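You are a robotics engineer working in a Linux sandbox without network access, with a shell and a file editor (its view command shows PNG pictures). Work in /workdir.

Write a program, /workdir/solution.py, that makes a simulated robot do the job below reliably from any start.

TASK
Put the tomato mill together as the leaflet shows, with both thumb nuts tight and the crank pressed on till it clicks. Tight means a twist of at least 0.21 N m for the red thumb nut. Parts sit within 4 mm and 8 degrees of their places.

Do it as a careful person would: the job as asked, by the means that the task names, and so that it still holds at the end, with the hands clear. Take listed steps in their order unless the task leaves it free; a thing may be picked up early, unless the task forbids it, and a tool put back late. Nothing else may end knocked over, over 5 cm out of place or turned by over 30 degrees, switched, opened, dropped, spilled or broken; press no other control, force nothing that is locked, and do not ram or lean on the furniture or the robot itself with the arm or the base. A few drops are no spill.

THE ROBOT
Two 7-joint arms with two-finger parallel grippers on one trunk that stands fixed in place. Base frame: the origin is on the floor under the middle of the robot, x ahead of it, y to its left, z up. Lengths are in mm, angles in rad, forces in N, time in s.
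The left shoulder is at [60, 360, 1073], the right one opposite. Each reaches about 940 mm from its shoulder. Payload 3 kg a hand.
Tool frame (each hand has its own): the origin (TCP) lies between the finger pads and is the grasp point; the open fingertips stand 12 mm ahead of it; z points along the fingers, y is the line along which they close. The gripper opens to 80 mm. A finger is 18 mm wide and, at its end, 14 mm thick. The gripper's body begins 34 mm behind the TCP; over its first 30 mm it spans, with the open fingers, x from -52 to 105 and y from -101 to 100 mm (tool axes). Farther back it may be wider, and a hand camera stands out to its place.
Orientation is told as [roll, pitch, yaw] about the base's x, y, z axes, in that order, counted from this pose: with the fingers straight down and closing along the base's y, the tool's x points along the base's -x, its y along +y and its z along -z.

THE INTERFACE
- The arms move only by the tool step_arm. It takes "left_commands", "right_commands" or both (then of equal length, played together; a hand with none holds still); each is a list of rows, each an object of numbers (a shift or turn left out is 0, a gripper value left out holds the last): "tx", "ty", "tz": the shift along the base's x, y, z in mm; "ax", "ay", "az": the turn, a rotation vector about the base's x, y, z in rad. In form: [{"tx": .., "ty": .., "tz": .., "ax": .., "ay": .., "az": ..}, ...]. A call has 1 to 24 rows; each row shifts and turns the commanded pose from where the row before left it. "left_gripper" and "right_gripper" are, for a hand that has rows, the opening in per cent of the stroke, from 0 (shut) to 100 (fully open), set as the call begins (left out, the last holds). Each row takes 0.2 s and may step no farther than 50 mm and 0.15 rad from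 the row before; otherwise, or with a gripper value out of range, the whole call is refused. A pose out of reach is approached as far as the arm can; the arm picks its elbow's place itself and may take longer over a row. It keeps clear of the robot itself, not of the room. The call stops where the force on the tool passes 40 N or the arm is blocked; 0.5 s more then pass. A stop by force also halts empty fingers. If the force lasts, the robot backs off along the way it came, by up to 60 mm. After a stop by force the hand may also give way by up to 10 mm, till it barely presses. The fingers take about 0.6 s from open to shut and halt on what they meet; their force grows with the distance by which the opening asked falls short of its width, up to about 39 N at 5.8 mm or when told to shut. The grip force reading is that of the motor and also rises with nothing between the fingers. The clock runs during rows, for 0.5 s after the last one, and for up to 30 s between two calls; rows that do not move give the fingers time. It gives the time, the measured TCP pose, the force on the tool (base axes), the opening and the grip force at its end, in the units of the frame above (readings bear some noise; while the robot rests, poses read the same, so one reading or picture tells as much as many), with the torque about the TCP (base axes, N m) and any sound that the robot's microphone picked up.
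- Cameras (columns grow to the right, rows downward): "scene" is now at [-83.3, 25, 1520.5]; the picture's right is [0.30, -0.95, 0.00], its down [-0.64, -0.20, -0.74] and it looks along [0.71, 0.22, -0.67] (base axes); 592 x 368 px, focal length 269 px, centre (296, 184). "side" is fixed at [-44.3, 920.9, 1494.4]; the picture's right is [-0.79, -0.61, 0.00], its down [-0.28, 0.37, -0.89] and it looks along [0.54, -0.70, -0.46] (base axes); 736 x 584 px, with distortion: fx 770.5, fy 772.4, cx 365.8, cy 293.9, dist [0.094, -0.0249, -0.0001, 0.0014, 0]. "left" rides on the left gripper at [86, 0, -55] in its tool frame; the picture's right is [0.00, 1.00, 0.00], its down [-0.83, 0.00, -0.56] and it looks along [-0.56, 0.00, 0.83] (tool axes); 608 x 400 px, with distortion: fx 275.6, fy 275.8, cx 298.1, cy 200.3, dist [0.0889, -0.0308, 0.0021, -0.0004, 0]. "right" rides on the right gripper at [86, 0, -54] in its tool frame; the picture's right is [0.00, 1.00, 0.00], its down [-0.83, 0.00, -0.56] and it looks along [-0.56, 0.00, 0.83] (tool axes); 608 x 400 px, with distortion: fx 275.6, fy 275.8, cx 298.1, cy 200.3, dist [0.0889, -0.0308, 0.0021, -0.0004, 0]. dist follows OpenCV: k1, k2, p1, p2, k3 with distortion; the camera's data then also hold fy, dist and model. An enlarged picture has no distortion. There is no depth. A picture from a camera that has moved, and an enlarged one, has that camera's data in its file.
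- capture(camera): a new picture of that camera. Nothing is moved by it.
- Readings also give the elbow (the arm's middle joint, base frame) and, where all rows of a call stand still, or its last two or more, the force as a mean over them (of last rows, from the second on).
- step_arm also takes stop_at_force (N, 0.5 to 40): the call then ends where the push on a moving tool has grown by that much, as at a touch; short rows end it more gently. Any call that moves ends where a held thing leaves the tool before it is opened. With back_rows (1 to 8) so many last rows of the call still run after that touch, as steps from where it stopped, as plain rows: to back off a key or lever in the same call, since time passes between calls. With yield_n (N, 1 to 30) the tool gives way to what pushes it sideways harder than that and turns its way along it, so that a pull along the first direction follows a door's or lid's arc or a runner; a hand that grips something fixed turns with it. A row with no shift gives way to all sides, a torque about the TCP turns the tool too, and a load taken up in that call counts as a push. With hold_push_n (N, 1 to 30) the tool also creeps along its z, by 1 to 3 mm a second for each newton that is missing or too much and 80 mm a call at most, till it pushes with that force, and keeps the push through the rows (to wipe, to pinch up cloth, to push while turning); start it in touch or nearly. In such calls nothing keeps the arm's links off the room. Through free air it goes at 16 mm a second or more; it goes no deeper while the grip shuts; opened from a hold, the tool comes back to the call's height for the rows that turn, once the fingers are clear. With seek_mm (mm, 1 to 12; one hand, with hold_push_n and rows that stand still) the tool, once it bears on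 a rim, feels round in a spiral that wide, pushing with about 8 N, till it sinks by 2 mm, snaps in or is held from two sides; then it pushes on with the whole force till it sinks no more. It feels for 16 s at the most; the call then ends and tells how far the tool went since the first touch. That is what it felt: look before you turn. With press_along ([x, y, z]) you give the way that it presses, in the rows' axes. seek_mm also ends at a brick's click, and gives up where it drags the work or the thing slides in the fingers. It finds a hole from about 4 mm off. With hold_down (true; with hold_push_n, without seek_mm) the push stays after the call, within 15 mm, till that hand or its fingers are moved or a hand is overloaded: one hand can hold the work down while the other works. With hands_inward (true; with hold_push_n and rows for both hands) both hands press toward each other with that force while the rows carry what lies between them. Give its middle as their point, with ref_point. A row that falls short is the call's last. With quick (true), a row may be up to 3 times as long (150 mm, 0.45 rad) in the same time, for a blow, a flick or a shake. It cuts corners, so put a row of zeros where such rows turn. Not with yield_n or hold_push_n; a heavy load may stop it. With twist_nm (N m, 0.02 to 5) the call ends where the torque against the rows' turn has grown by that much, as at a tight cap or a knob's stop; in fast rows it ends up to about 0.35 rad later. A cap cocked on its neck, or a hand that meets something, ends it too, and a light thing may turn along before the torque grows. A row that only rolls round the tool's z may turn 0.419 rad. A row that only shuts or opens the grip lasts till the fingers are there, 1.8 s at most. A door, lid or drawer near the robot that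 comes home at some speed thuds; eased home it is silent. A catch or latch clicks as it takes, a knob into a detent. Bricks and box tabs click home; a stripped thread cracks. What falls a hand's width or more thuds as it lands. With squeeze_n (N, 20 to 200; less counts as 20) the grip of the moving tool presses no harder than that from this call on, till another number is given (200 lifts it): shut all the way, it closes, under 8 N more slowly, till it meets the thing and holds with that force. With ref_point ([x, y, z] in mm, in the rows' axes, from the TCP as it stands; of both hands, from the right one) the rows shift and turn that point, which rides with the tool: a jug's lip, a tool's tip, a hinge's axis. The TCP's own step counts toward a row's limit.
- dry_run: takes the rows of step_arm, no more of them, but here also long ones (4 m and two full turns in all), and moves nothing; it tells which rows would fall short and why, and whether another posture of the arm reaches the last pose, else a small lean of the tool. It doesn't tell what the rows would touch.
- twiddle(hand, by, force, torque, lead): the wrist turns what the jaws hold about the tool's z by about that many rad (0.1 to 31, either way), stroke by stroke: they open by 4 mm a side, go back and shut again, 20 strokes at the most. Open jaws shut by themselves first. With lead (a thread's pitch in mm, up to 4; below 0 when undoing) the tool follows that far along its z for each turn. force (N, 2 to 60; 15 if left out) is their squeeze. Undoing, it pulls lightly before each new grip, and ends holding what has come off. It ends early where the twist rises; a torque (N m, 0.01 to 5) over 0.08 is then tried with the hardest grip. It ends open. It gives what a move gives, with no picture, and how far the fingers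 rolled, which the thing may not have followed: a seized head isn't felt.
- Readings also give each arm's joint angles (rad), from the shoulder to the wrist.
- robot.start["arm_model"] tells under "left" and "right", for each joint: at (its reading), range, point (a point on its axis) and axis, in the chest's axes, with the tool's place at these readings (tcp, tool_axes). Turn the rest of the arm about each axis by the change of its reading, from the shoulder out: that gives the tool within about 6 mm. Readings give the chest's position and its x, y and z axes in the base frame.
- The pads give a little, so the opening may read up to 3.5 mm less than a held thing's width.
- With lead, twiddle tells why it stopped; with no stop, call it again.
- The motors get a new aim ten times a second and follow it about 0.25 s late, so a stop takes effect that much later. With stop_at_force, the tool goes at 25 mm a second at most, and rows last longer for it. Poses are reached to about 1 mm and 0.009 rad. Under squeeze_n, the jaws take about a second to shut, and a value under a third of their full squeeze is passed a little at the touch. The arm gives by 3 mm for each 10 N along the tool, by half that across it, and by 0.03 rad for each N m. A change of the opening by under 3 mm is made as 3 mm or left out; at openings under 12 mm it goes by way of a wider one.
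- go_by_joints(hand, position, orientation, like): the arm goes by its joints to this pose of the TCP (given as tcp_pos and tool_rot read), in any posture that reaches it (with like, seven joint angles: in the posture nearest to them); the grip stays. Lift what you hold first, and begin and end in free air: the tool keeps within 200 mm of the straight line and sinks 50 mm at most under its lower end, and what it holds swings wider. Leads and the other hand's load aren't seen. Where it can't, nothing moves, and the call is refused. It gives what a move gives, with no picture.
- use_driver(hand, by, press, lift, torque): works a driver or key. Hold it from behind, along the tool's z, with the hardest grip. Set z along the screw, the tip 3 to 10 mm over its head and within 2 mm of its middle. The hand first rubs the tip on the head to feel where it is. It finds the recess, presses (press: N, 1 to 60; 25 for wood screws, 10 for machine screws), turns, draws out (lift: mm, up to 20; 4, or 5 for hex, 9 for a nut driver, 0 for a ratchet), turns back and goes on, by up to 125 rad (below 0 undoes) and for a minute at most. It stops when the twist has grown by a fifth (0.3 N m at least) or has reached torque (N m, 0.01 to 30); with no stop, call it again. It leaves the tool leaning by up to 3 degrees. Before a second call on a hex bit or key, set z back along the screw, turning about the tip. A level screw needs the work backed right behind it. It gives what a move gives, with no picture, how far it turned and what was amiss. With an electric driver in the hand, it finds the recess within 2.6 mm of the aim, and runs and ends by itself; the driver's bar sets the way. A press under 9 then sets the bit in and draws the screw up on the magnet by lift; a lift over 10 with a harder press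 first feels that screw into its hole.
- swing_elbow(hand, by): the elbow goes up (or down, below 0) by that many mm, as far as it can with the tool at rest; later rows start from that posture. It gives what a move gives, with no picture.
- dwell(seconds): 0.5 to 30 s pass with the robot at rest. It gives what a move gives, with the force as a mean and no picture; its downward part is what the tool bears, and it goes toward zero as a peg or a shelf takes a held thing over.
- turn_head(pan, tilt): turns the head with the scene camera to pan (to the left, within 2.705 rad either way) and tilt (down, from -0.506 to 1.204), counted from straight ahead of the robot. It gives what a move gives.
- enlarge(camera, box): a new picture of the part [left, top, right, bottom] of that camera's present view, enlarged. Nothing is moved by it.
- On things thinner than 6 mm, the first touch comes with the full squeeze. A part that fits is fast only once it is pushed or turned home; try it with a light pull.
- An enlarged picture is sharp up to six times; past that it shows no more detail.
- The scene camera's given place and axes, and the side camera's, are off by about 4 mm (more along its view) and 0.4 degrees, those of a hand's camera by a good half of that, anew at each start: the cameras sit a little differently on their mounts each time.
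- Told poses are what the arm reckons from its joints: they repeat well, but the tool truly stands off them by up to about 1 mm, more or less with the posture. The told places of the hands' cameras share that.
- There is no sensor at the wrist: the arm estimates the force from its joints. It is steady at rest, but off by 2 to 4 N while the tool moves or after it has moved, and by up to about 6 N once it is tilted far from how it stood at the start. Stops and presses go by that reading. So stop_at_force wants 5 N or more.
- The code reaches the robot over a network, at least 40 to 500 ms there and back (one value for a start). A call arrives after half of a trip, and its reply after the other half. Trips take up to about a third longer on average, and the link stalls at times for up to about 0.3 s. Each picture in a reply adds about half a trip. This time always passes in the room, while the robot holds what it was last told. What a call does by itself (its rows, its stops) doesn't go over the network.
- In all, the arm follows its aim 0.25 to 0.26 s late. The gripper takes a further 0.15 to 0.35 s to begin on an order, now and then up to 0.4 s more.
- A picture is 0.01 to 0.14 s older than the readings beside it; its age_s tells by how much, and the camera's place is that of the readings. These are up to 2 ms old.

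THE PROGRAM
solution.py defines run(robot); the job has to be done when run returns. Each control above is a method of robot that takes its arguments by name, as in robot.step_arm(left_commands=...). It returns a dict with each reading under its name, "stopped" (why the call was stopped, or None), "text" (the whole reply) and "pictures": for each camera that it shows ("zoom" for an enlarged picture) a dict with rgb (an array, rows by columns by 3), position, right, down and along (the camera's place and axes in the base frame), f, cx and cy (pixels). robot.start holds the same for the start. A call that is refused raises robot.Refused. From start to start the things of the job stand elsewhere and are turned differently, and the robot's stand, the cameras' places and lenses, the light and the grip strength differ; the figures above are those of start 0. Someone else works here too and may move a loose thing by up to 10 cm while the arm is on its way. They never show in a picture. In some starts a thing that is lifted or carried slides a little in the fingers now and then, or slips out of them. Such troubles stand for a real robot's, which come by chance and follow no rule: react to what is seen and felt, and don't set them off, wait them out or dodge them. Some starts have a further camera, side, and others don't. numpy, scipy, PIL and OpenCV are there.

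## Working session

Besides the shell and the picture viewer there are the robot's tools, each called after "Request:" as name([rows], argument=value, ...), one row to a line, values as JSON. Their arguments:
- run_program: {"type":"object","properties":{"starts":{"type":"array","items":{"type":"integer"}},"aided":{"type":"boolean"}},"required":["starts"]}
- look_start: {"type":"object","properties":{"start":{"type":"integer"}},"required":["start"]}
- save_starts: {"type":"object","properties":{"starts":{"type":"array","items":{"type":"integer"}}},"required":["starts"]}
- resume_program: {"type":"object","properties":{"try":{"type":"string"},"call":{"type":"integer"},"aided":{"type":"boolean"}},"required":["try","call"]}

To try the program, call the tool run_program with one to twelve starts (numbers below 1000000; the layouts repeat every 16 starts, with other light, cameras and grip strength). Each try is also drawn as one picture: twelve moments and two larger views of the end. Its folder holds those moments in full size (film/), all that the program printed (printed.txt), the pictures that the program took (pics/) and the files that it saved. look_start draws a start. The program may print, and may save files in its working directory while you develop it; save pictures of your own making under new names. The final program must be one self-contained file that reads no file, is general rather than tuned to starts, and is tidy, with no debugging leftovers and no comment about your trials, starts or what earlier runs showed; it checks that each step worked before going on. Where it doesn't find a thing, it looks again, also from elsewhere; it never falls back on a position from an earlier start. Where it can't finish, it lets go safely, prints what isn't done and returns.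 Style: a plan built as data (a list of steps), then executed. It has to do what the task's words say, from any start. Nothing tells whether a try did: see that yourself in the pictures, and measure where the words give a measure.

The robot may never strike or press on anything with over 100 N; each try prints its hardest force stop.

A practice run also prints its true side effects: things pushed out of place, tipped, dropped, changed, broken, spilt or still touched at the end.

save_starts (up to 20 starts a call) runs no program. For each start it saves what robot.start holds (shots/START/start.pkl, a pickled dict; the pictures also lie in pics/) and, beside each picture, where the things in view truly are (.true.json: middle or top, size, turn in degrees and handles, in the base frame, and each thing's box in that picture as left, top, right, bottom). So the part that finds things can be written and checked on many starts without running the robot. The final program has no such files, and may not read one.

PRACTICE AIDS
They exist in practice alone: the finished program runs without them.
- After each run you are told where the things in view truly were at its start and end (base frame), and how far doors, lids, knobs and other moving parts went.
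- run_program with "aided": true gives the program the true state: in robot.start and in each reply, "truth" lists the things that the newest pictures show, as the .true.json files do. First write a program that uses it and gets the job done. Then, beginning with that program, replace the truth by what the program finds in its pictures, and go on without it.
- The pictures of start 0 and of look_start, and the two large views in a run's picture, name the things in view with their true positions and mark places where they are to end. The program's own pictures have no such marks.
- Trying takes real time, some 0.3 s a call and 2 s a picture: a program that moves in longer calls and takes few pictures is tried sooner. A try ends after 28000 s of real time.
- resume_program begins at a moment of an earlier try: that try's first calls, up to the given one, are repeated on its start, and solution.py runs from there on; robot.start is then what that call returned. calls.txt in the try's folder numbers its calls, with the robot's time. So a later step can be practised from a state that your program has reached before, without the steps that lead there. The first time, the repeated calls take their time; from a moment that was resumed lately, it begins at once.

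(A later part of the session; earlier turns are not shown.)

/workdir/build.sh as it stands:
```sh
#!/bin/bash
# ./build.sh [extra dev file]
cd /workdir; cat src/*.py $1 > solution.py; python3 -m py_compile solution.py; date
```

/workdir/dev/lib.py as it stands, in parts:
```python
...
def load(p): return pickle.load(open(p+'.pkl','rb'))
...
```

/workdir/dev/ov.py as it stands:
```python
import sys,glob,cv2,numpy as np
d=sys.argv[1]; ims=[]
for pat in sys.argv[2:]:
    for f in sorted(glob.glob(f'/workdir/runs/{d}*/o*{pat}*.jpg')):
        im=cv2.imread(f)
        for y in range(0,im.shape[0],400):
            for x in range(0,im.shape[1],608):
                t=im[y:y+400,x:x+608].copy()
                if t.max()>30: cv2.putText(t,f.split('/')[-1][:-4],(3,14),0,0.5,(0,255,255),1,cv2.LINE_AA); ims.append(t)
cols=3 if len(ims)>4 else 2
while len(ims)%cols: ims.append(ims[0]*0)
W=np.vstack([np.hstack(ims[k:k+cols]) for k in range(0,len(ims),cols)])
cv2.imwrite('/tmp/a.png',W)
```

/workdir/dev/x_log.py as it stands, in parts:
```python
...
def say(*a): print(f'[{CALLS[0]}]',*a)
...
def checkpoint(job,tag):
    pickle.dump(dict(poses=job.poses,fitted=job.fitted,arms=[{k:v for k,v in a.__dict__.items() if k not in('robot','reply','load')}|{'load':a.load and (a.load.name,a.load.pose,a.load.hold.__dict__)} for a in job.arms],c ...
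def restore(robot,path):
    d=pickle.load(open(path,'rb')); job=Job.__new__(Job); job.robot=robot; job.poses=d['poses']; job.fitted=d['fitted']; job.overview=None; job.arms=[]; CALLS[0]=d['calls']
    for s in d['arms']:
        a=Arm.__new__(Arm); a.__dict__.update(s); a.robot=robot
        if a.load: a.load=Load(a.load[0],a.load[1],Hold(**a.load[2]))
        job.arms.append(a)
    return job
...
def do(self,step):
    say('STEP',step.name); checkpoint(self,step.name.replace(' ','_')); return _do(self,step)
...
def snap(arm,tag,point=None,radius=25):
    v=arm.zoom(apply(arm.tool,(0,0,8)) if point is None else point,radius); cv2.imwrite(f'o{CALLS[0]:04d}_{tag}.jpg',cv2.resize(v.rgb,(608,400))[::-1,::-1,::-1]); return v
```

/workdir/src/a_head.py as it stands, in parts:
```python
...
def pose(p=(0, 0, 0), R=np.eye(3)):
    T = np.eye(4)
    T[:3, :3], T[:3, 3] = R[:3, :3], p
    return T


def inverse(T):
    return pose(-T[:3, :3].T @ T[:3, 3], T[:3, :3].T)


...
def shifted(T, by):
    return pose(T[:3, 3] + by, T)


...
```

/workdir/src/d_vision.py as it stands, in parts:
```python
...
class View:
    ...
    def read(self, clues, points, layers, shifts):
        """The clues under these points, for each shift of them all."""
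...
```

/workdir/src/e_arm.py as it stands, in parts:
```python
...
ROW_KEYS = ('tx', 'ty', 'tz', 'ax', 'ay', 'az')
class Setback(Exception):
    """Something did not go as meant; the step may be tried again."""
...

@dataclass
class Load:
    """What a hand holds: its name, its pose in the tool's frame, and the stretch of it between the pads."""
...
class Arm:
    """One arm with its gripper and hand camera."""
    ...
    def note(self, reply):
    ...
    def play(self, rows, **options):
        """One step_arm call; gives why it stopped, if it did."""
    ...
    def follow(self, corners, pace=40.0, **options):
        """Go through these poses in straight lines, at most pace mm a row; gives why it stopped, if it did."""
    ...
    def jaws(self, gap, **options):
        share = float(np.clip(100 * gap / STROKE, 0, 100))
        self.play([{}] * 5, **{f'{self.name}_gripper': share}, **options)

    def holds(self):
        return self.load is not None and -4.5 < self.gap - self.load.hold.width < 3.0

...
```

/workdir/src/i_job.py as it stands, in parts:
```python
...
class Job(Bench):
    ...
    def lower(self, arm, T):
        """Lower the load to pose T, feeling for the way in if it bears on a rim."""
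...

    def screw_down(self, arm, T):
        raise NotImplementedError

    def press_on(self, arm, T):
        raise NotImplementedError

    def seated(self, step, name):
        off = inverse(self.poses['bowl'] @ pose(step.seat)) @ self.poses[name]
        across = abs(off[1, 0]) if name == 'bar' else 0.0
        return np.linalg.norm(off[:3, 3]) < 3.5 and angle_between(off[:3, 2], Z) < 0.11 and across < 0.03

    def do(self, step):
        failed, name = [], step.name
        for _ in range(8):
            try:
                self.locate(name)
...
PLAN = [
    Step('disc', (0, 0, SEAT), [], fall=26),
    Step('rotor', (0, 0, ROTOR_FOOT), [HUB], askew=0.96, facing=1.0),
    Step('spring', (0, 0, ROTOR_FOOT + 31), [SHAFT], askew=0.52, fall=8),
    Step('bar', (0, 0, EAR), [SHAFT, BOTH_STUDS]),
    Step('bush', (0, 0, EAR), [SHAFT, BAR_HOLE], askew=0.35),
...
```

Request:
resume_program(try="016_start11", call=351)

```text
start 11: the program ran to its end; ended at 823 s after 55 calls; force stops 0; side effects: none; picture: runs/017_start11/film.png
truly, at the start (base frame, mm): tomato mill bowl middle [492.0, -31.0, 829.0], turned -91.0 degrees; sieve disc middle [346.0, 247.0, 763.0], turned 94.0 degrees; mill rotor middle [690.0, 355.0, 786.0], turned 85.0 degrees; short spring middle [369.0, 148.0, 771.0], turned 122.0 degrees; cross bar middle [581.0, -333.0, 764.0], turned -91.0 degrees; bearing bush middle [538.0, 385.0, 761.0], turned 175.0 degrees; red thumb nut middle [464.0, -202.0, 762.0], turned 63.0 degrees; red thumb nut middle [456.0, -295.0, 762.0], turned -14.0 degrees; mill crank middle [489.0, -404.0, 767.0], turned 155.0 degrees; grey prep board middle [486.0, -31.0, 754.0], turned -91.0 degrees
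truly, at the end (base frame, mm): tomato mill bowl middle [493.0, -31.0, 829.0], turned -92.0 degrees; sieve disc middle [521.0, -31.0, 825.0], turned 123.0 degrees; mill rotor middle [521.0, -32.0, 871.0], turned -92.0 degrees; short spring middle [523.0, -32.0, 871.0], turned -57.0 degrees; cross bar middle [522.0, -31.0, 891.0], turned -91.0 degrees; bearing bush middle [521.0, -32.0, 896.0], turned -112.0 degrees; red thumb nut middle [464.0, -202.0, 762.0], turned 63.0 degrees; red thumb nut middle [524.0, 79.0, 902.0], turned -67.0 degrees; mill crank middle [489.0, -404.0, 767.0], turned 155.0 degrees; grey prep board middle [486.0, -31.0, 754.0], turned -91.0 degrees
0.8  1.9] gap 29.3 , tilt: [-0.014, 0.88]
[397] down [-110.14   -0.34  162.09] F [-4.   0.3  3.7] gap 29.3 , tilt: [-0.014, 0.88]
[399]    * twiddle {'hand': 'right', 'by': 12.0, 'lead': 1.0, 'torque': 0.3} right [523.1, 78.5, 914.2] F [-1.9, 0.8, -0.3] M [-0.04, -0.17, -0.02] gap 45.5 {'stopped': None, 'fingers rolled': 12.008, 'strokes': 5}
[399] tw [-110.34   -0.24  160.19] F [-1.9  0.8 -0.3] gap 45.5 , tilt: [-0.014, 0.88]
fingers rolled: 12.008
strokes: 5
[401]    * twiddle {'hand': 'right', 'by': 12.0, 'lead': 1.0, 'torque': 0.3} right [523.6, 79.1, 911.9] F [-0.7, 1.0, 0.3] M [-0.01, -0.12, -0.07] gap 45.5 {'stopped': None, 'fingers rolled': 12.008, 'strokes': 5}
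[401] tw [-110.95    0.25  157.89] F [-0.7  1.   0.3] gap 45.5 , tilt: [-0.014, 0.88]
fingers rolled: 12.008
strokes: 5
[403]    * twiddle {'hand': 'right', 'by': 12.0, 'lead': 1.0, 'torque': 0.3} right [524.3, 79.0, 909.9] F [-1.5, 1.0, 0.4] M [-0.1, -0.04, 0.01] gap 45.5 {'stopped': None, 'fingers rolled': 12.008, 'strokes': 6}
[403] tw [-110.86    0.95  155.89] F [-1.5  1.   0.4] gap 45.5 , tilt: [-0.014, 0.88]
fingers rolled: 12.008
strokes: 6
[405]    * twiddle {'hand': 'right', 'by': 12.0, 'lead': 1.0, 'torque': 0.3} right [524.1, 79.0, 909.5] F [-1.3, 0.9, -0.8] M [0.0, 0.0, 0.01] gap 45.8 {'stopped': 'the twist at the wrist rose to the torque asked for', 'fingers rolled': 1.868, 'strokes': 3}
[405] tw [-110.85    0.75  155.49] F [-1.3  0.9 -0.8] gap 45.8 , tilt: [-0.014, 0.88]
fingers rolled: 1.868
strokes: 3
stopped: the twist at the wrist rose to the torque asked for
setback end
Traceback (most recent call last):
  File "solution.py", line 1602, in run
    try: _run(Proxy(robot))
         ~~~~^^^^^^^^^^^^^^
  File "solution.py", line 1621, in _run
    j=restore(robot,'/workdir/runs/016_start11/cp_351_first_nut.pkl'); j.do(PLAN[5])
                                                                       ~~~~^^^^^^^^^
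  File "solution.py", line 1594, in do
    say('STEP',step.name); checkpoint(self,step.name.replace(' ','_')); return _do(self,step)
                                                                               ~~~^^^^^^^^^^^
  File "solution.py", line 1481, in do
    self.mount(step, move)
    ~~~~~~~~~~^^^^^^^^^^^^
  File "solution.py", line 1437, in mount
    step.finish(self, arm, pose(seat + fall * up, R))
    ~~~~~~~~~~~^^^^^^^^^^^^^^^^^^^^^^^^^^^^^^^^^^^^^^
  File "solution.py", line 1617, in screw
    raise Setback('end')
<run_path>.Setback: end
[406] end cpu 4
```

```bash
cd /workdir && grep -E "start|down" runs/017_start11/printed.txt | cut -c1-120; tail -12 runs/017_start11/calls.txt; python3 dev/ov.py 017 _a _b _c
```

```text
[389] start [-109.69   -0.46  167.95] F [-0.1  1.  -0.6] gap 29.3 , tilt: [-0.014, 0.88]
[390] down [-109.65   -0.13  166.89] F [-0.3  0.  -0.7] gap 29.3 , tilt: [-0.014, 0.88]
[391] down [-109.65   -0.13  167.09] F [-0.3  0.  -0.6] gap 29.3 , tilt: [-0.014, 0.88]
[392] down [-109.75   -0.33  165.89] F [-0.3  0.7 -0.3] gap 29.3 , tilt: [-0.014, 0.88]
[393] down [-109.95   -0.04  164.39] F [0.3 0.2 0. ] gap 29.3 , tilt: [-0.014, 0.88]
[394] down [-109.85   -0.13  163.39] F [-0.1 -0.1  0.8] gap 29.3 , tilt: [-0.014, 0.88]
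[395] down [-110.14   -0.44  162.09] F [-0.6  2.2  0.7] gap 29.3 , tilt: [-0.014, 0.88]
[396] down [-110.14   -0.44  162.09] F [-3.4  0.8  1.9] gap 29.3 , tilt: [-0.014, 0.88]
[397] down [-110.14   -0.34  162.09] F [-4.   0.3  3.7] gap 29.3 , tilt: [-0.014, 0.88]
    j=restore(robot,'/workdir/runs/016_start11/cp_351_first_nut.pkl'); j.do(PLAN[5])
395 645.2 s step_arm
396 646.0 s step_arm
397 646.8 s step_arm
398 646.9 s enlarge
399 698.4 s twiddle
400 698.4 s enlarge
401 750.9 s twiddle
402 751.0 s enlarge
403 805.4 s twiddle
404 805.5 s enlarge
405 823.1 s twiddle
406 823.2 s enlarge
```

View /tmp/a.png

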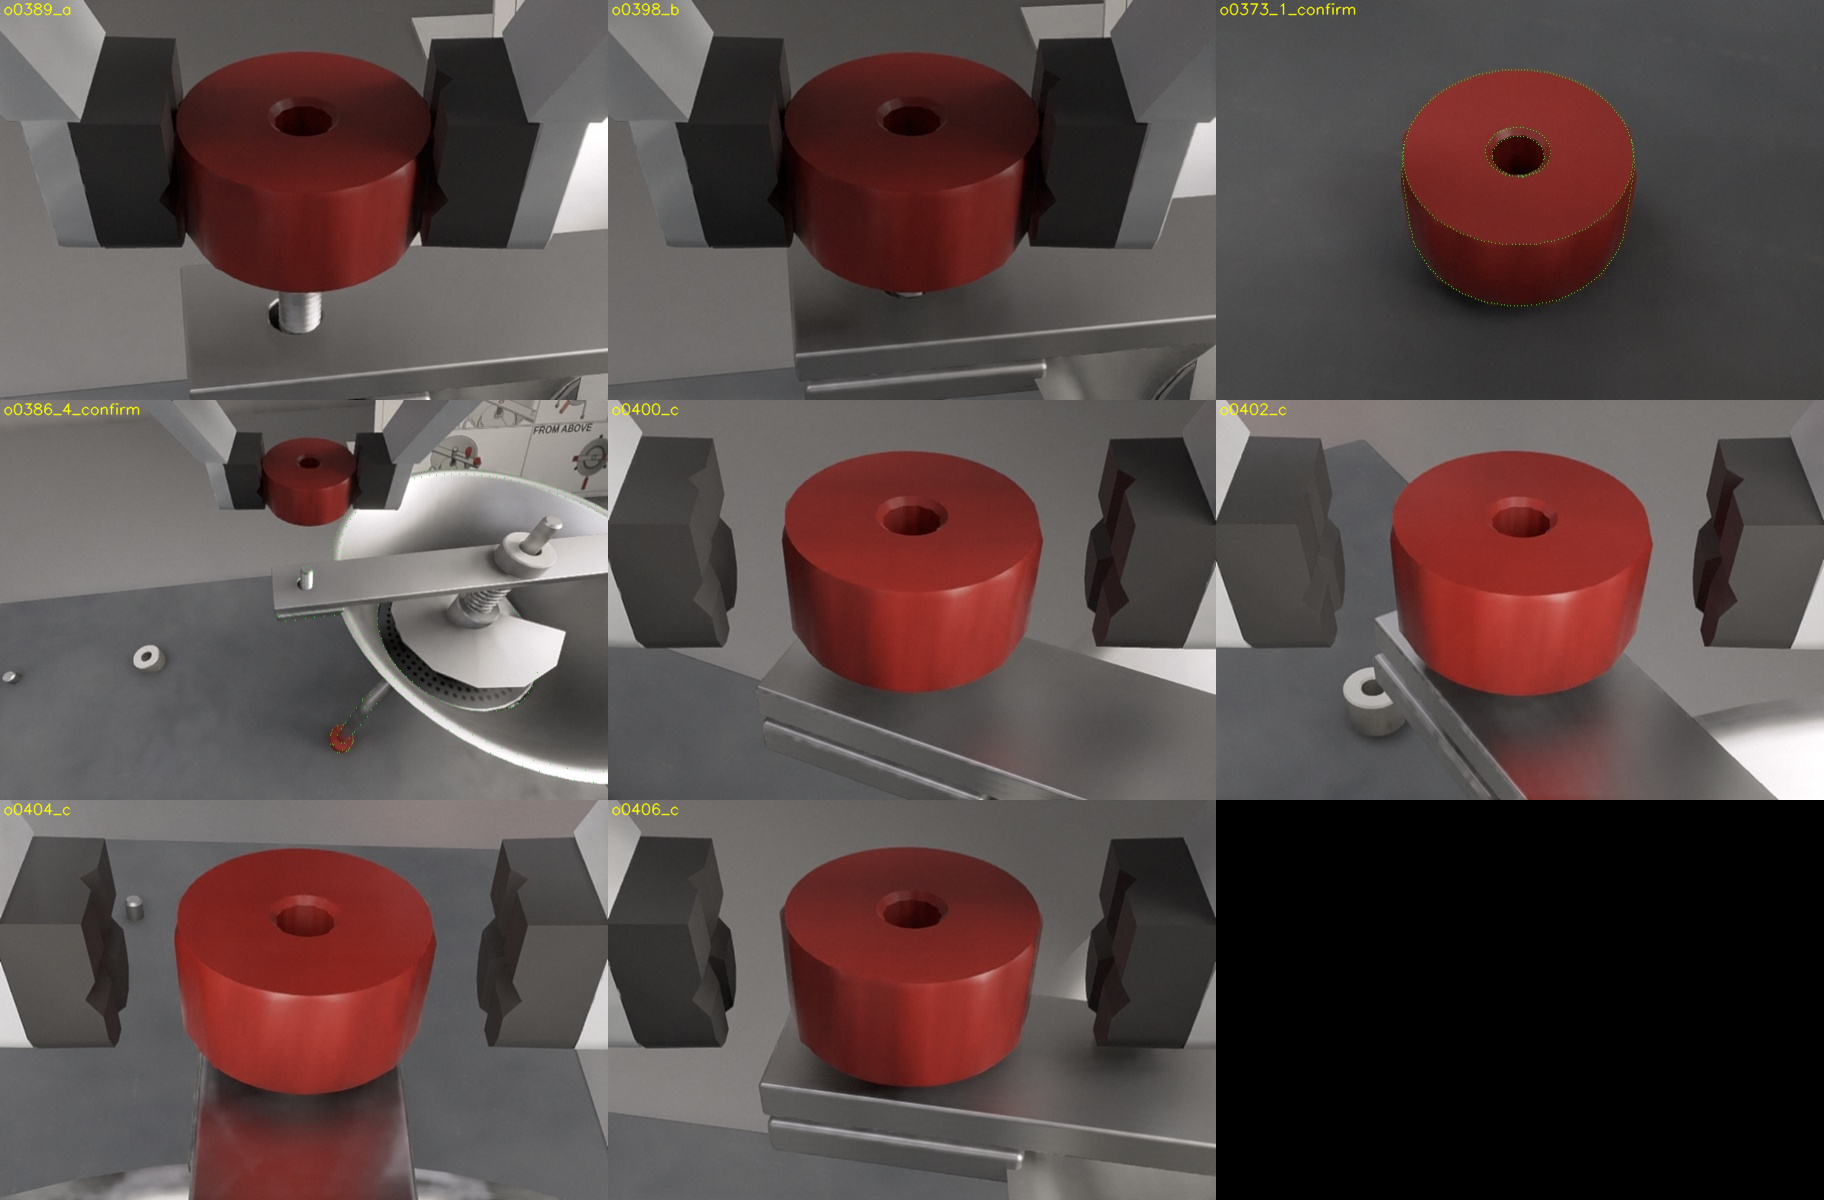

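```bash
cd /workdir && cat > /tmp/x.py <<'E'
def _run(robot):
    j=restore(robot,'/workdir/runs/017_start11/cp_398_screw2.pkl'); arm=j.arms[1]; arm.note(robot.start); arm.aim=arm.tool
    def where(t): say(t,'yaw',round(math.degrees(math.atan2(-arm.tool[1,0],-arm.tool[0,0])),2),arm.tool[:3,3],'F',arm.force,'M',arm.reply['right_wrist_torque'],arm.reply['text'].split('head pan')[-1][22:300].replace('\n',' | '))
    where('open'); arm.jaws(0); where('shut')
    for k in range(16):
        arm.play([{'az':-0.02},{},{},{}]); where('turn')
E
cat dev/x_log.py /tmp/x.py > /tmp/y.py; ./build.sh /tmp/y.py
```

```text
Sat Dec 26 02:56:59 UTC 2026
```

Request:
resume_program(try="017_start11", call=406)

```text
start 11: the program ran to its end; ended at 848 s after 17 calls; force stops 0; side effects: mill nut1 is still touched; picture: runs/018_start11/film.png
truly, at the start (base frame, mm): tomato mill bowl middle [492.0, -31.0, 829.0], turned -91.0 degrees; sieve disc middle [346.0, 247.0, 763.0], turned 94.0 degrees; mill rotor middle [690.0, 355.0, 786.0], turned 85.0 degrees; short spring middle [369.0, 148.0, 771.0], turned 122.0 degrees; cross bar middle [581.0, -333.0, 764.0], turned -91.0 degrees; bearing bush middle [538.0, 385.0, 761.0], turned 175.0 degrees; red thumb nut middle [464.0, -202.0, 762.0], turned 63.0 degrees; red thumb nut middle [456.0, -295.0, 762.0], turned -14.0 degrees; mill crank middle [489.0, -404.0, 767.0], turned 155.0 degrees; grey prep board middle [486.0, -31.0, 754.0], turned -91.0 degrees
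truly, at the end (base frame, mm): tomato mill bowl middle [485.0, -30.0, 829.0], turned -96.0 degrees; sieve disc middle [514.0, -33.0, 825.0], turned 118.0 degrees; mill rotor middle [514.0, -34.0, 871.0], turned -96.0 degrees; short spring middle [515.0, -34.0, 871.0], turned -61.0 degrees; cross bar middle [515.0, -32.0, 891.0], turned -96.0 degrees; bearing bush middle [514.0, -33.0, 896.0], turned -116.0 degrees; red thumb nut middle [464.0, -202.0, 762.0], turned 63.0 degrees; red thumb nut middle [526.0, 76.0, 902.0], turned -83.0 degrees; mill crank middle [489.0, -404.0, 767.0], turned 155.0 degrees; grey prep board middle [486.0, -31.0, 754.0], turned -91.0 degrees
[398] open yaw 8.31 [524.1  78.9 909.5] F [-1.3  0.9 -0.7] M [-0.01, -0.01, -0.01] f, cx and cy of its own
[399] shut yaw 8.31 [524.   78.9 909.6] F [-0.9  0.9 -0.3] M [0.05, 0.03, 0.0] 
[400] turn yaw 7.73 [524.   79.  909.6] F [-0.8  1.2 -0.2] M [0.31, 0.23, 0.32] 
[401] turn yaw 6.47 [524.1  78.9 909.5] F [-2.2  0.5  0.7] M [0.46, -0.06, 0.17] 
[402] turn yaw 5.27 [524.1  79.  909.6] F [-0.4  0.8 -0.2] M [0.54, 0.03, 0.24] 
[403] turn yaw 4.18 [524.2  78.9 909.5] F [-0.8  0.6  0.2] M [0.09, 0.17, 0.27] 
[404] turn yaw 2.98 [524.3  78.9 909.5] F [0.2 2.  0.1] M [-0.02, -0.15, 0.29] 
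[405] turn yaw 2.01 [524.4  78.9 909.5] F [-2.2  0.3  0.1] M [0.04, -0.22, 0.27] 
[406] turn yaw 0.92 [524.4  78.8 909.5] F [0.2 0.5 0.1] M [0.16, 0.13, 0.34] 
[407] turn yaw -0.23 [524.2  78.8 909.6] F [ 1.7 -0.6  0.1] M [0.18, 0.21, 0.27] 
[408] turn yaw -1.38 [524.5  78.6 909.5] F [ 1.3 -1.7 -0.3] M [0.22, 0.05, 0.22] 
[409] turn yaw -2.41 [524.2  78.6 909.6] F [ 3.1  0.3 -0.4] M [0.16, -0.11, 0.24] 
[410] turn yaw -3.44 [524.5  78.6 909.5] F [ 0.9 -0.9  0.8] M [-0.05, 0.17, 0.22] 
[411] turn yaw -4.7 [524.5  78.  909.2] F [-0.9 -3.5  2.9] M [-0.09, 0.1, 0.16] 
[412] turn yaw -6.13 [524.8  77.3 909.4] F [ 1.2 -2.2 -0.3] M [0.45, -0.04, 0.28] 
[413] turn yaw -7.22 [525.2  77.1 909.3] F [ 0.5 -4.7  1.3] M [0.11, 0.02, 0.25] 
[414] turn yaw -8.42 [525.1  76.7 909.4] F [ 0.8 -5.5  1. ] M [0.24, -0.15, 0.22] 
[415] turn yaw -9.57 [525.4  76.7 909.5] F [ 0.8 -3.7 -0.7] M [0.2, -0.08, 0.37] 
[415] end cpu 0
```

```bash
cd /workdir && cat > /tmp/x.py <<'E'
def _run(robot):
    j=restore(robot,'/workdir/runs/017_start11/cp_398_screw2.pkl'); arm=j.arms[1]; arm.note(robot.start); arm.aim=arm.tool
    def yaw(): return round(math.degrees(math.atan2(-arm.tool[1,0],-arm.tool[0,0])),1)
    def truth():
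        r=robot.capture(camera='right'); tr=r['truth']; tr=tr['things'] if isinstance(tr,dict) else tr
        return {t['name'].split()[-1]:t['yaw'] for t in tr if t['name'].split()[-1] in('bowl','nut') and t['centre'][2]>800}, tr
    print([t for t in truth()[1] if 'nut' in t['name']])
    for sgn in (1,-1):
        out=[]
        for k in range(8):
            arm.play([{'az':sgn*0.04},{},{},{}]); out.append(arm.reply['right_wrist_torque'][2])
        print('free',sgn,out)
    arm.jaws(0)
    for sgn,n in ((1,14),(-1,26)):
        for k in range(n):
            arm.play([{'az':sgn*0.025},{'az':sgn*0.025},{},{},{}]); print(sgn,yaw(),arm.reply['right_wrist_torque'][2],arm.force,truth()[0] if k%2 else '',arm.reply['text'].split('head pan')[-1][22:300].replace('\n',' | '))
E
cat dev/x_log.py /tmp/x.py > /tmp/y.py; ./build.sh /tmp/y.py
```

```text
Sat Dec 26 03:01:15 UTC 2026
```

Request:
resume_program(try="017_start11", call=406, aided=true)

```text
start 11: the program ran to its end; ended at 914 s after 78 calls; force stops 0; side effects: mill nut1 is still touched; picture: runs/019_start11/film.png
truly, at the start (base frame, mm): tomato mill bowl middle [492.0, -31.0, 829.0], turned -91.0 degrees; sieve disc middle [346.0, 247.0, 763.0], turned 94.0 degrees; mill rotor middle [690.0, 355.0, 786.0], turned 85.0 degrees; short spring middle [369.0, 148.0, 771.0], turned 122.0 degrees; cross bar middle [581.0, -333.0, 764.0], turned -91.0 degrees; bearing bush middle [538.0, 385.0, 761.0], turned 175.0 degrees; red thumb nut middle [464.0, -202.0, 762.0], turned 63.0 degrees; red thumb nut middle [456.0, -295.0, 762.0], turned -14.0 degrees; mill crank middle [489.0, -404.0, 767.0], turned 155.0 degrees; grey prep board middle [486.0, -31.0, 754.0], turned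 -91.0 degrees
truly, at the end (base frame, mm): tomato mill bowl middle [463.0, -19.0, 829.0], turned -108.0 degrees; sieve disc middle [490.0, -28.0, 825.0], turned 106.0 degrees; mill rotor middle [490.0, -29.0, 871.0], turned -109.0 degrees; short spring middle [491.0, -29.0, 871.0], turned -73.0 degrees; cross bar middle [491.0, -28.0, 891.0], turned -108.0 degrees; bearing bush middle [490.0, -28.0, 896.0], turned -129.0 degrees; red thumb nut middle [464.0, -202.0, 762.0], turned 63.0 degrees; red thumb nut middle [525.0, 76.0, 902.0], turned -98.0 degrees; mill crank middle [489.0, -404.0, 767.0], turned 155.0 degrees; grey prep board middle [486.0, -31.0, 754.0], turned -91.0 degrees
[{'name': 'red thumb nut', 'centre': [464.0, -202.0, 762.0], 'size': [30.0, 30.0, 17.0], 'yaw': 63.0, 'tilt': 0, 'foot_top_z': [754.0, 771.0]}, {'name': 'red thumb nut', 'centre': [524.0, 79.0, 902.0], 'size': [30.0, 30.0, 17.0], 'yaw': -67.0, 'tilt': 0, 'foot_top_z': [894.0, 911.0]}]
free 1 [-0.03, -0.07, -0.11, -0.08, -0.08, -0.04, -0.06, -0.09]
free -1 [-0.1, -0.06, -0.1, -0.09, -0.12, -0.02, -0.1, -0.07]
1 10.9 -0.2 [-0.8  2.5 -1. ]  
1 13.7 -0.13 [-2.6  0.5  0.7] {'bowl': -91.0, 'nut': -61.0} 
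1 16.8 -0.18 [-3.5 -1.8  2.5]  
1 19.6 0.03 [-0.9  1.2  0.4] {'bowl': -91.0, 'nut': -56.0} 
1 22.6 -0.12 [-0.8  0.7  0.2]  
1 25.6 -0.08 [-4.  -1.8  1.7] {'bowl': -91.0, 'nut': -49.0} 
1 28.4 -0.03 [-1.5 -0.3  0.1]  
1 31.1 -0.07 [-1.   4.2  1.2] {'bowl': -91.0, 'nut': -44.0} 
1 34.0 -0.12 [-4.3  0.3  0.5]  
1 36.8 -0.15 [-4.3  0.5  0. ] {'bowl': -91.0, 'nut': -38.0} 
1 39.7 -0.07 [-2.3 -0.4  0. ]  
1 42.5 -0.08 [-0.8  0.2 -0.6] {'bowl': -91.0, 'nut': -32.0} 
1 45.5 -0.08 [-1.5  0.7 -0.1]  
1 48.3 -0.04 [-1.2  1.6  0. ] {'bowl': -91.0, 'nut': -27.0} 
-1 45.4 -0.12 [-1.1  0.3 -0.4]  
-1 42.6 -0.01 [-1.2  0.7 -1.1] {'bowl': -91.0, 'nut': -32.0} 
-1 39.9 -0.04 [-0.4  0.2  0.2]  
-1 37.2 0.03 [-0.2 -0.8  0.2] {'bowl': -91.0, 'nut': -37.0} 
-1 34.3 0.03 [-1.5 -0.7  1.2]  
-1 31.6 0.02 [-0.6  0.  -0.2] {'bowl': -91.0, 'nut': -43.0} 
-1 28.3 0.07 [-4.5 -0.6  0.9]  
-1 25.7 -0.03 [-1.3  3.6  0.4] {'bowl': -91.0, 'nut': -48.0} 
-1 22.6 0.02 [-1.8 -1.   1.4]  
-1 19.9 0.1 [-0.8 -1.2  0.1] {'bowl': -91.0, 'nut': -54.0} 
-1 17.0 0.17 [-2.4 -1.6  0.5]  
-1 14.4 0.12 [ 1.7  4.3 -0.2] {'bowl': -91.0, 'nut': -60.0} 
-1 11.8 0.15 [-2.5 -0.6  0.6]  
-1 8.8 0.18 [-2.1  0.3  0.2] {'bowl': -91.0, 'nut': -65.0} 
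-1 5.9 0.2 [-1.9 -2.1  1.4]  
-1 3.2 0.15 [-0.8 -1.6  0.5] {'bowl': -92.0, 'nut': -70.0} 
-1 0.4 0.34 [-1.3  1.1 -0.7]  
-1 -2.7 0.37 [1.3 2.6 0.2] {'bowl': -92.0, 'nut': -76.0} 
-1 -5.4 0.19 [ 1.4 -2.6  0.8]  
-1 -8.2 0.25 [ 1.7 -4.1 -0.4] {'bowl': -95.0, 'nut': -81.0} 
-1 -11.2 0.4 [ 1.7 -5.5  2.2]  
-1 -14.2 0.2 [ 1.1 -2.8  0.8] {'bowl': -100.0, 'nut': -87.0} 
-1 -17.0 0.37 [ 0.2 -5.8  0.8]  
-1 -19.9 0.28 [ 0.9 -5.1  2. ] {'bowl': -104.0, 'nut': -92.0} 
-1 -22.4 0.35 [ 0.3 -6.3  0.8]  
-1 -25.3 0.18 [-0.8 -4.2  0.2] {'bowl': -108.0, 'nut': -98.0} 
[476] end cpu 1
```

```bash
cd /workdir
python3 - <<'E'
def sub(f,a,b,n=1):
    s=open(f).read(); assert a in s,(f,a); open(f,'w').write(s.replace(a,b) if n==0 else s.replace(a,b,n))
sub('src/i_job.py','''    def screw_down(self, arm, T):
        raise NotImplementedError
''','''    def screw_down(self, arm, T):
        """Set the nut on the start of its thread, run it down and prove it tight."""
        self.lower(arm, T @ pose(THREAD * Z))
        name, arm.load = arm.load.name, None
        self.poses[name] = T
        rolled = 0.0
        for _ in range(7):
            reply = arm.twiddle(by=20.0, lead=PITCH, torque=TIGHT)
            rolled += reply['fingers rolled']
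            if reply['stopped'] and arm.proof_twist(TIGHT) > TIGHT - 0.05:
                return
            if rolled > (THREAD + 3) / PITCH * 2 * math.pi:
                break
        raise Setback(f'the {name} does not come tight')
''')
sub('src/i_job.py','''@dataclass
class Mark:''','''THREAD, PITCH, TIGHT = 6.0, 1.0, 0.3  # how far a nut runs down its stud, how far a turn, and the twist to aim at


@dataclass
class Mark:''')
sub('src/e_arm.py','''    def holds(self):''','''    def twiddle(self, **options):
        reply = self.note(self.robot.twiddle(hand=self.name, **options))
        self.aim = self.tool
        return reply

    def roll(self, by):
        """Roll about the tool's z and rest; gives the twist against a clockwise roll."""
        self.play([dict(zip(ROW_KEYS[3:], (by * self.tool[:3, 2]).tolist())), {}, {}, {}])
        return -self.tool[:3, 2] @ self.reply[f'{self.name}_wrist_torque']

    def proof_twist(self, twist):
        """Grip what lies between the open jaws and turn it by small steps, up to that twist; gives the twist felt."""
        gap, felt = self.gap, []
        idle = np.mean([self.roll(-0.035) for _ in range(6)])
        self.jaws(0)
        while len(felt) < 4 or len(felt) < 12 and np.mean(felt[-4:]) < twist:
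            felt.append(self.roll(0.035) - idle)
        self.jaws(gap)
        return np.mean(felt[-4:])

    def holds(self):''')
E
cat >> dev/x_log.py <<'E'
_roll=Arm.roll; _pt=Arm.proof_twist; ROLLS=[]
def roll(self,by):
    r=_roll(self,by); ROLLS.append(round(float(r),2)); return r
def proof_twist(self,t):
    ROLLS.clear(); r=_pt(self,t); say('   proof',round(r,3),ROLLS[:6],ROLLS[6:]); return r
Arm.roll=roll; Arm.proof_twist=proof_twist
E
cat > /tmp/x.py <<'E'
def press(self,arm,T):
    checkpoint(self,'press'); snap(arm,'a')
    def where(t): say(t,(inverse(self.poses['bowl'])@arm.tool@arm.load.pose)[:3,3],'F',arm.force,'gap',arm.gap,arm.reply['text'].split('head pan')[-1][22:500].replace('\n',' | '))
    where('start')
    for k in range(26):
        arm.follow([shifted(arm.aim,-1.0*Z)]); where('down')
        if arm.force[2]>30: break
    snap(arm,'b')
PLAN[-1].finish=press
def _run(robot):
    j=restore(robot,'/workdir/runs/016_start11/cp_351_first_nut.pkl')
    for s in PLAN[5:]: j.do(s)
E
cat dev/x_log.py /tmp/x.py > /tmp/y.py; ./build.sh /tmp/y.py
```

```text
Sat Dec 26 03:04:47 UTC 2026
```

Request:
resume_program(try="016_start11", call=351)

```text
start 11: the program ran to its end; ended at 1252 s after 231 calls; force stops 0; side effects: none; picture: runs/020_start11/film.png
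truly, at the start (base frame, mm): tomato mill bowl middle [492.0, -31.0, 829.0], turned -91.0 degrees; sieve disc middle [346.0, 247.0, 763.0], turned 94.0 degrees; mill rotor middle [690.0, 355.0, 786.0], turned 85.0 degrees; short spring middle [369.0, 148.0, 771.0], turned 122.0 degrees; cross bar middle [581.0, -333.0, 764.0], turned -91.0 degrees; bearing bush middle [538.0, 385.0, 761.0], turned 175.0 degrees; red thumb nut middle [464.0, -202.0, 762.0], turned 63.0 degrees; red thumb nut middle [456.0, -295.0, 762.0], turned -14.0 degrees; mill crank middle [489.0, -404.0, 767.0], turned 155.0 degrees; grey prep board middle [486.0, -31.0, 754.0], turned -91.0 degrees
truly, at the end (base frame, mm): tomato mill bowl middle [491.0, -31.0, 829.0], turned -91.0 degrees; sieve disc middle [520.0, -31.0, 825.0], turned 123.0 degrees; mill rotor middle [520.0, -33.0, 871.0], turned -92.0 degrees; short spring middle [522.0, -33.0, 871.0], turned -61.0 degrees; cross bar middle [521.0, -32.0, 891.0], turned -91.0 degrees; bearing bush middle [521.0, -33.0, 897.0], turned -114.0 degrees; red thumb nut middle [518.0, -142.0, 902.0], turned 84.0 degrees; red thumb nut middle [523.0, 78.0, 902.0], turned -34.0 degrees; mill crank middle [519.0, -67.0, 929.0], turned -93.0 degrees; grey prep board middle [486.0, -31.0, 754.0], turned -91.0 degrees
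.9 yaw -31.9 F [-0.8  1.1 -1.3] gap 24.0
[517]   id 0.70 crank [ 438.4 -255.6  752.7] tilt 0.0 yaw -123.1
[517] MOVE crank right c0.8 ask 0 [ 438. -256.  769.] lean 0 yaw 57 -> FIT [521. -31. 921.] lean 0 yaw 89 0.2s
[522]   id 0.83 bowl [520.9 -32.1 753.9] tilt 0.1 yaw -91.4
[529]    sight_marks 0.69 n3 d [-0.99 -0.89  0.06] r [ 0.03 -0.06 -0.13]
[533]    confirm 0.82 n1 d [-0.52 -0.14  0.55] r [ 0.41 -0.25  0.04]
[545]    sight_load 0.69 n1 d [-0.01  0.16 -1.48] r [-0.05 -0.61  0.61]
[545]    sight_load 0.69 n1 d [ 0.02  0.29 -1.48] r [-0.08 -0.62  0.52]
[546]    confirm 0.81 n1 d [ 0.03  0.15 -0.05] r [ 0.01 -0.   -0.02]
[548] start [  1.02   0.57 168.69] F [-1.4  1.8 -0.7] gap 21.6 
[549] down [  0.21  -0.03 167.72] F [-1.4  1.6  0. ] gap 21.6 
[550] down [  0.12  -0.04 166.62] F [-1.3  1.7 -0.5] gap 21.6 
[551] down [  0.02  -0.14 165.72] F [-1.9  1.3 -0.9] gap 21.6 
[552] down [  0.02  -0.14 165.42] F [-2.   1.5 -0.9] gap 21.6 
[553] down [  0.22  -0.04 164.02] F [-2.5  1.2 -0.3] gap 21.6 
[554] down [  0.12  -0.14 162.62] F [-2.9  1.3 -0.9] gap 21.6 
[555] down [  0.02  -0.04 162.52] F [-3.   1.4 -0.8] gap 21.6 
[556] down [  0.22   0.06 160.92] F [-2.8  1.7 -0.4] gap 21.6 
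[557] down [  0.23  -0.14 159.62] F [-2.6  1.6 -1. ] gap 21.6 
[558] down [  0.13  -0.15 159.42] F [-2.7  1.8 -1. ] gap 21.6 
[559] down [  0.23  -0.15 158.22] F [-1.8  1.6 -0.7] gap 21.6 
[560] down [ -0.06  -0.46 156.72] F [-2.2  0.2 -0.7] gap 21.6 
[561] down [ -0.16  -0.46 156.52] F [-2.2  0.2 -0.7] gap 21.6 
[562] down [  0.03  -0.26 155.22] F [-3.1  1.5 -1. ] gap 21.6 
[563] down [  0.03  -0.26 154.02] F [-2.4  1.7 -0.9] gap 21.6 
[564] down [ -0.2   -0.27 153.82] F [-2.4  2.   1.3] gap 21.6 
[565] down [ -0.1   -0.26 153.72] F [-2.2  2.2  1.6] gap 21.6 
[566] down [ -0.2   -0.17 153.72] F [-2.9  1.5  4.3] gap 21.6 
[567] down [  0.08  -0.16 153.72] F [-3.6  2.5  6.6] gap 21.6 
[568] down [ -0.17   0.03 153.62] F [-4.1  1.   9.1] gap 21.6 
[569] down [ -0.11   0.04 153.62] F [-4.6  1.7 11. ] gap 21.6 
[570] down [ -0.58   0.22 153.72] F [-5.3  0.1 12.5] gap 21.6 
[571] down [ -0.52   0.43 153.62] F [-5.7  0.6 14.4] gap 21.6 
[572] down [ -0.41   0.29 153.62] F [-5.   0.9 16.3] gap 21.6 
[573] down [ -0.62   0.69 153.52] F [-5.2  0.  18.5] gap 21.6 
[574] down [ -0.62   0.59 153.52] F [-5.3 -0.1 20.3] gap 21.6 
[575]    let_go crank [  0.2   1.2 152.9] tilt 0.1 yaw -0.2 F [-5.3 -0.1 20.3] gap 21.6
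[582]   id 0.70 crank [520.8 -34.1 906.6] tilt 2.8 yaw -92.7
[582] end cpu 18
```

```bash
cd /workdir && head -48 runs/020_start11/printed.txt | cut -c1-260; python3 dev/ov.py 020 0533 0545 0548 0575
```

```text
[351] STEP first nut
[356]   id 0.78 nut [ 456.5 -294.8  753.3] tilt 0.0 yaw -2.1
[356] MOVE first nut right c0.9 ask 0 [ 456. -295.  769.] lean 0 yaw 15 -> FIT [522.  77. 909.] lean 0 yaw 31 0.9s
[361]   id 0.81 bowl [521.6 -31.9 753.7] tilt 0.1 yaw -90.9
[369]    sight_marks 0.49 n3 d [0.16 0.07 0.04] r [ 0.07 -0.13  0.08]
[374]    confirm 0.80 n1 d [-0.75 -0.14  0.76] r [-0.1  -0.09 -0.15]
[386]    sight_load 0.81 n1 d [-0.14  0.05 -0.26] r [-0.11  0.13 -0.03]
[386]    sight_load 0.81 n1 d [-0.12  0.08 -0.28] r [-0.1   0.17 -0.01]
[387]    confirm 0.69 n1 d [-0.1  -0.12  0.12] r [-0.02 -0.03  0.03]
[394]    * twiddle {'hand': 'right', 'by': 20.0, 'lead': 1.0, 'torque': 0.3} right [523.2, 78.8, 914.8] F [-0.6, 0.6, -0.5] M [-0.05, -0.06, 0.0] gap 45.3 {'stopped': None, 'fingers rolled': 17.279, 'strokes': 7}
[395]    * twiddle {'hand': 'right', 'by': 20.0, 'lead': 1.0, 'torque': 0.3} right [523.5, 79.0, 913.0] F [-1.2, 0.5, -0.5] M [0.0, -0.07, -0.03] gap 45.3 {'stopped': None, 'fingers rolled': 15.708, 'strokes': 6}
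[396]    * twiddle {'hand': 'right', 'by': 20.0, 'lead': 1.0, 'torque': 0.3} right [522.5, 79.1, 911.7] F [-1.3, 0.6, 0.6] M [0.02, -0.19, -0.12] gap 45.5 {'stopped': 'the twist at the wrist rose to the torque asked for', 'fingers rolled': 4.992, 'strokes': 4}
[414]    proof 0.315 [-0.15, -0.12, -0.06, -0.1, -0.06, 0.01] [0.08, 0.06, 0.11, 0.18, -0.08, 0.03, 0.17, 0.14, 0.39, 0.24]
[414]    let_go None F [-1.2  1.3  0. ] gap 45.3
[422]   id 0.61 nut [521.3  79.2 894.9] tilt 0.0 yaw 1.6
[422] STEP second nut
[429]   id 0.78 nut [ 464.9 -201.8  753.2] tilt 0.0 yaw -0.7
[429] MOVE second nut right c0.5 ask 0 [ 465. -202.  769.] lean 0 yaw 45 -> FIT [ 520. -142.  909.] lean 0 yaw 105 0.7s
[434]   id 0.81 bowl [521.4 -30.9 754. ] tilt 0.1 yaw -91.0
[442]    sight_marks 0.55 n3 d [ 0.59  0.4  -0.44] r [-0.02 -0.19 -0.57]
[447]    confirm 0.80 n1 d [-0.58 -0.46  0.97] r [ 0.28 -0.15  0.27]
[459]    sight_load 0.86 n1 d [-0.39  0.02 -0.55] r [-0.28  0.1   0.02]
[459]    sight_load 0.85 n1 d [-0.52 -0.01 -0.48] r [-0.15  0.02  0.  ]
[460]    confirm 0.74 n1 d [ 0.26  0.3  -0.07] r [ 0.    0.04 -0.06]
[466]    * step_arm {'stop_at_force': 6.0} right [519.0, -140.5, 916.0] F [-2.0, 0.3, -0.6] M [0.04, -0.13, -0.01] gap 28.6 {'stopped': "stopped in row 4 (right hand): the force on the tool changed by as much as was asked; the commanded pose now lies on the ro
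[467]    * twiddle {'hand': 'right', 'by': 20.0, 'lead': 1.0, 'torque': 0.3} right [518.5, -140.5, 913.5] F [-2.2, 0.3, -0.6] M [0.08, -0.21, -0.01] gap 44.7 {'stopped': None, 'fingers rolled': 18.85, 'strokes': 7}
[468]    * twiddle {'hand': 'right', 'by': 20.0, 'lead': 1.0, 'torque': 0.3} right [518.6, -141.0, 910.0] F [-1.2, 1.3, 0.0] M [-0.2, -0.1, 0.02] gap 44.7 {'stopped': None, 'fingers rolled': 15.708, 'strokes': 6}
[469]    * twiddle {'hand': 'right', 'by': 20.0, 'lead': 1.0, 'torque': 0.3} right [517.9, -140.6, 909.3] F [-1.5, 0.1, 0.3] M [-0.05, -0.16, 0.04] gap 44.9 {'stopped': 'the twist at the wrist rose to the torque asked for', 'fingers rolled': 3.211, 'strokes': 
[487]    proof 0.322 [0.02, -0.06, -0.02, -0.05, -0.1, -0.1] [-0.08, -0.03, -0.05, -0.03, 0.01, -0.06, 0.33, 0.21, 0.26, 0.27]
[487]    let_go None F [-1.3  0.8  0.6] gap 44.7
[494]   id 0.75 nut [ 517.8 -142.2  893.5] tilt 0.0 yaw 59.6
[494] STEP crank
[499]   id 0.77 crank [ 509.7 -437.7  763.3] tilt 82.8 yaw 155.3
[499] MOVE crank right c4.8 ask 40 [ 466. -381.  771.] lean 43u yaw 66 -> relay t5 [ 404. -309.  791.] lean 35d yaw 150 0.8s
[502]    confirm 0.78 n1 d [0.44 0.91 0.38] r [ 0.08 -0.16  0.22]
[510]    let_go crank [225.6 -81.1   2.6] tilt 4.9 yaw -31.9 F [-0.8  1.1 -1.3] gap 24.0
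[517]   id 0.70 crank [ 438.4 -255.6  752.7] tilt 0.0 yaw -123.1
[517] MOVE crank right c0.8 ask 0 [ 438. -256.  769.] lean 0 yaw 57 -> FIT [521. -31. 921.] lean 0 yaw 89 0.2s
[522]   id 0.83 bowl [520.9 -32.1 753.9] tilt 0.1 yaw -91.4
[529]    sight_marks 0.69 n3 d [-0.99 -0.89  0.06] r [ 0.03 -0.06 -0.13]
[533]    confirm 0.82 n1 d [-0.52 -0.14  0.55] r [ 0.41 -0.25  0.04]
[545]    sight_load 0.69 n1 d [-0.01  0.16 -1.48] r [-0.05 -0.61  0.61]
[545]    sight_load 0.69 n1 d [ 0.02  0.29 -1.48] r [-0.08 -0.62  0.52]
[546]    confirm 0.81 n1 d [ 0.03  0.15 -0.05] r [ 0.01 -0.   -0.02]
[548] start [  1.02   0.57 168.69] F [-1.4  1.8 -0.7] gap 21.6 
[549] down [  0.21  -0.03 167.72] F [-1.4  1.6  0. ] gap 21.6 
[550] down [  0.12  -0.04 166.62] F [-1.3  1.7 -0.5] gap 21.6 
[551] down [  0.02  -0.14 165.72] F [-1.9  1.3 -0.9] gap 21.6 
```

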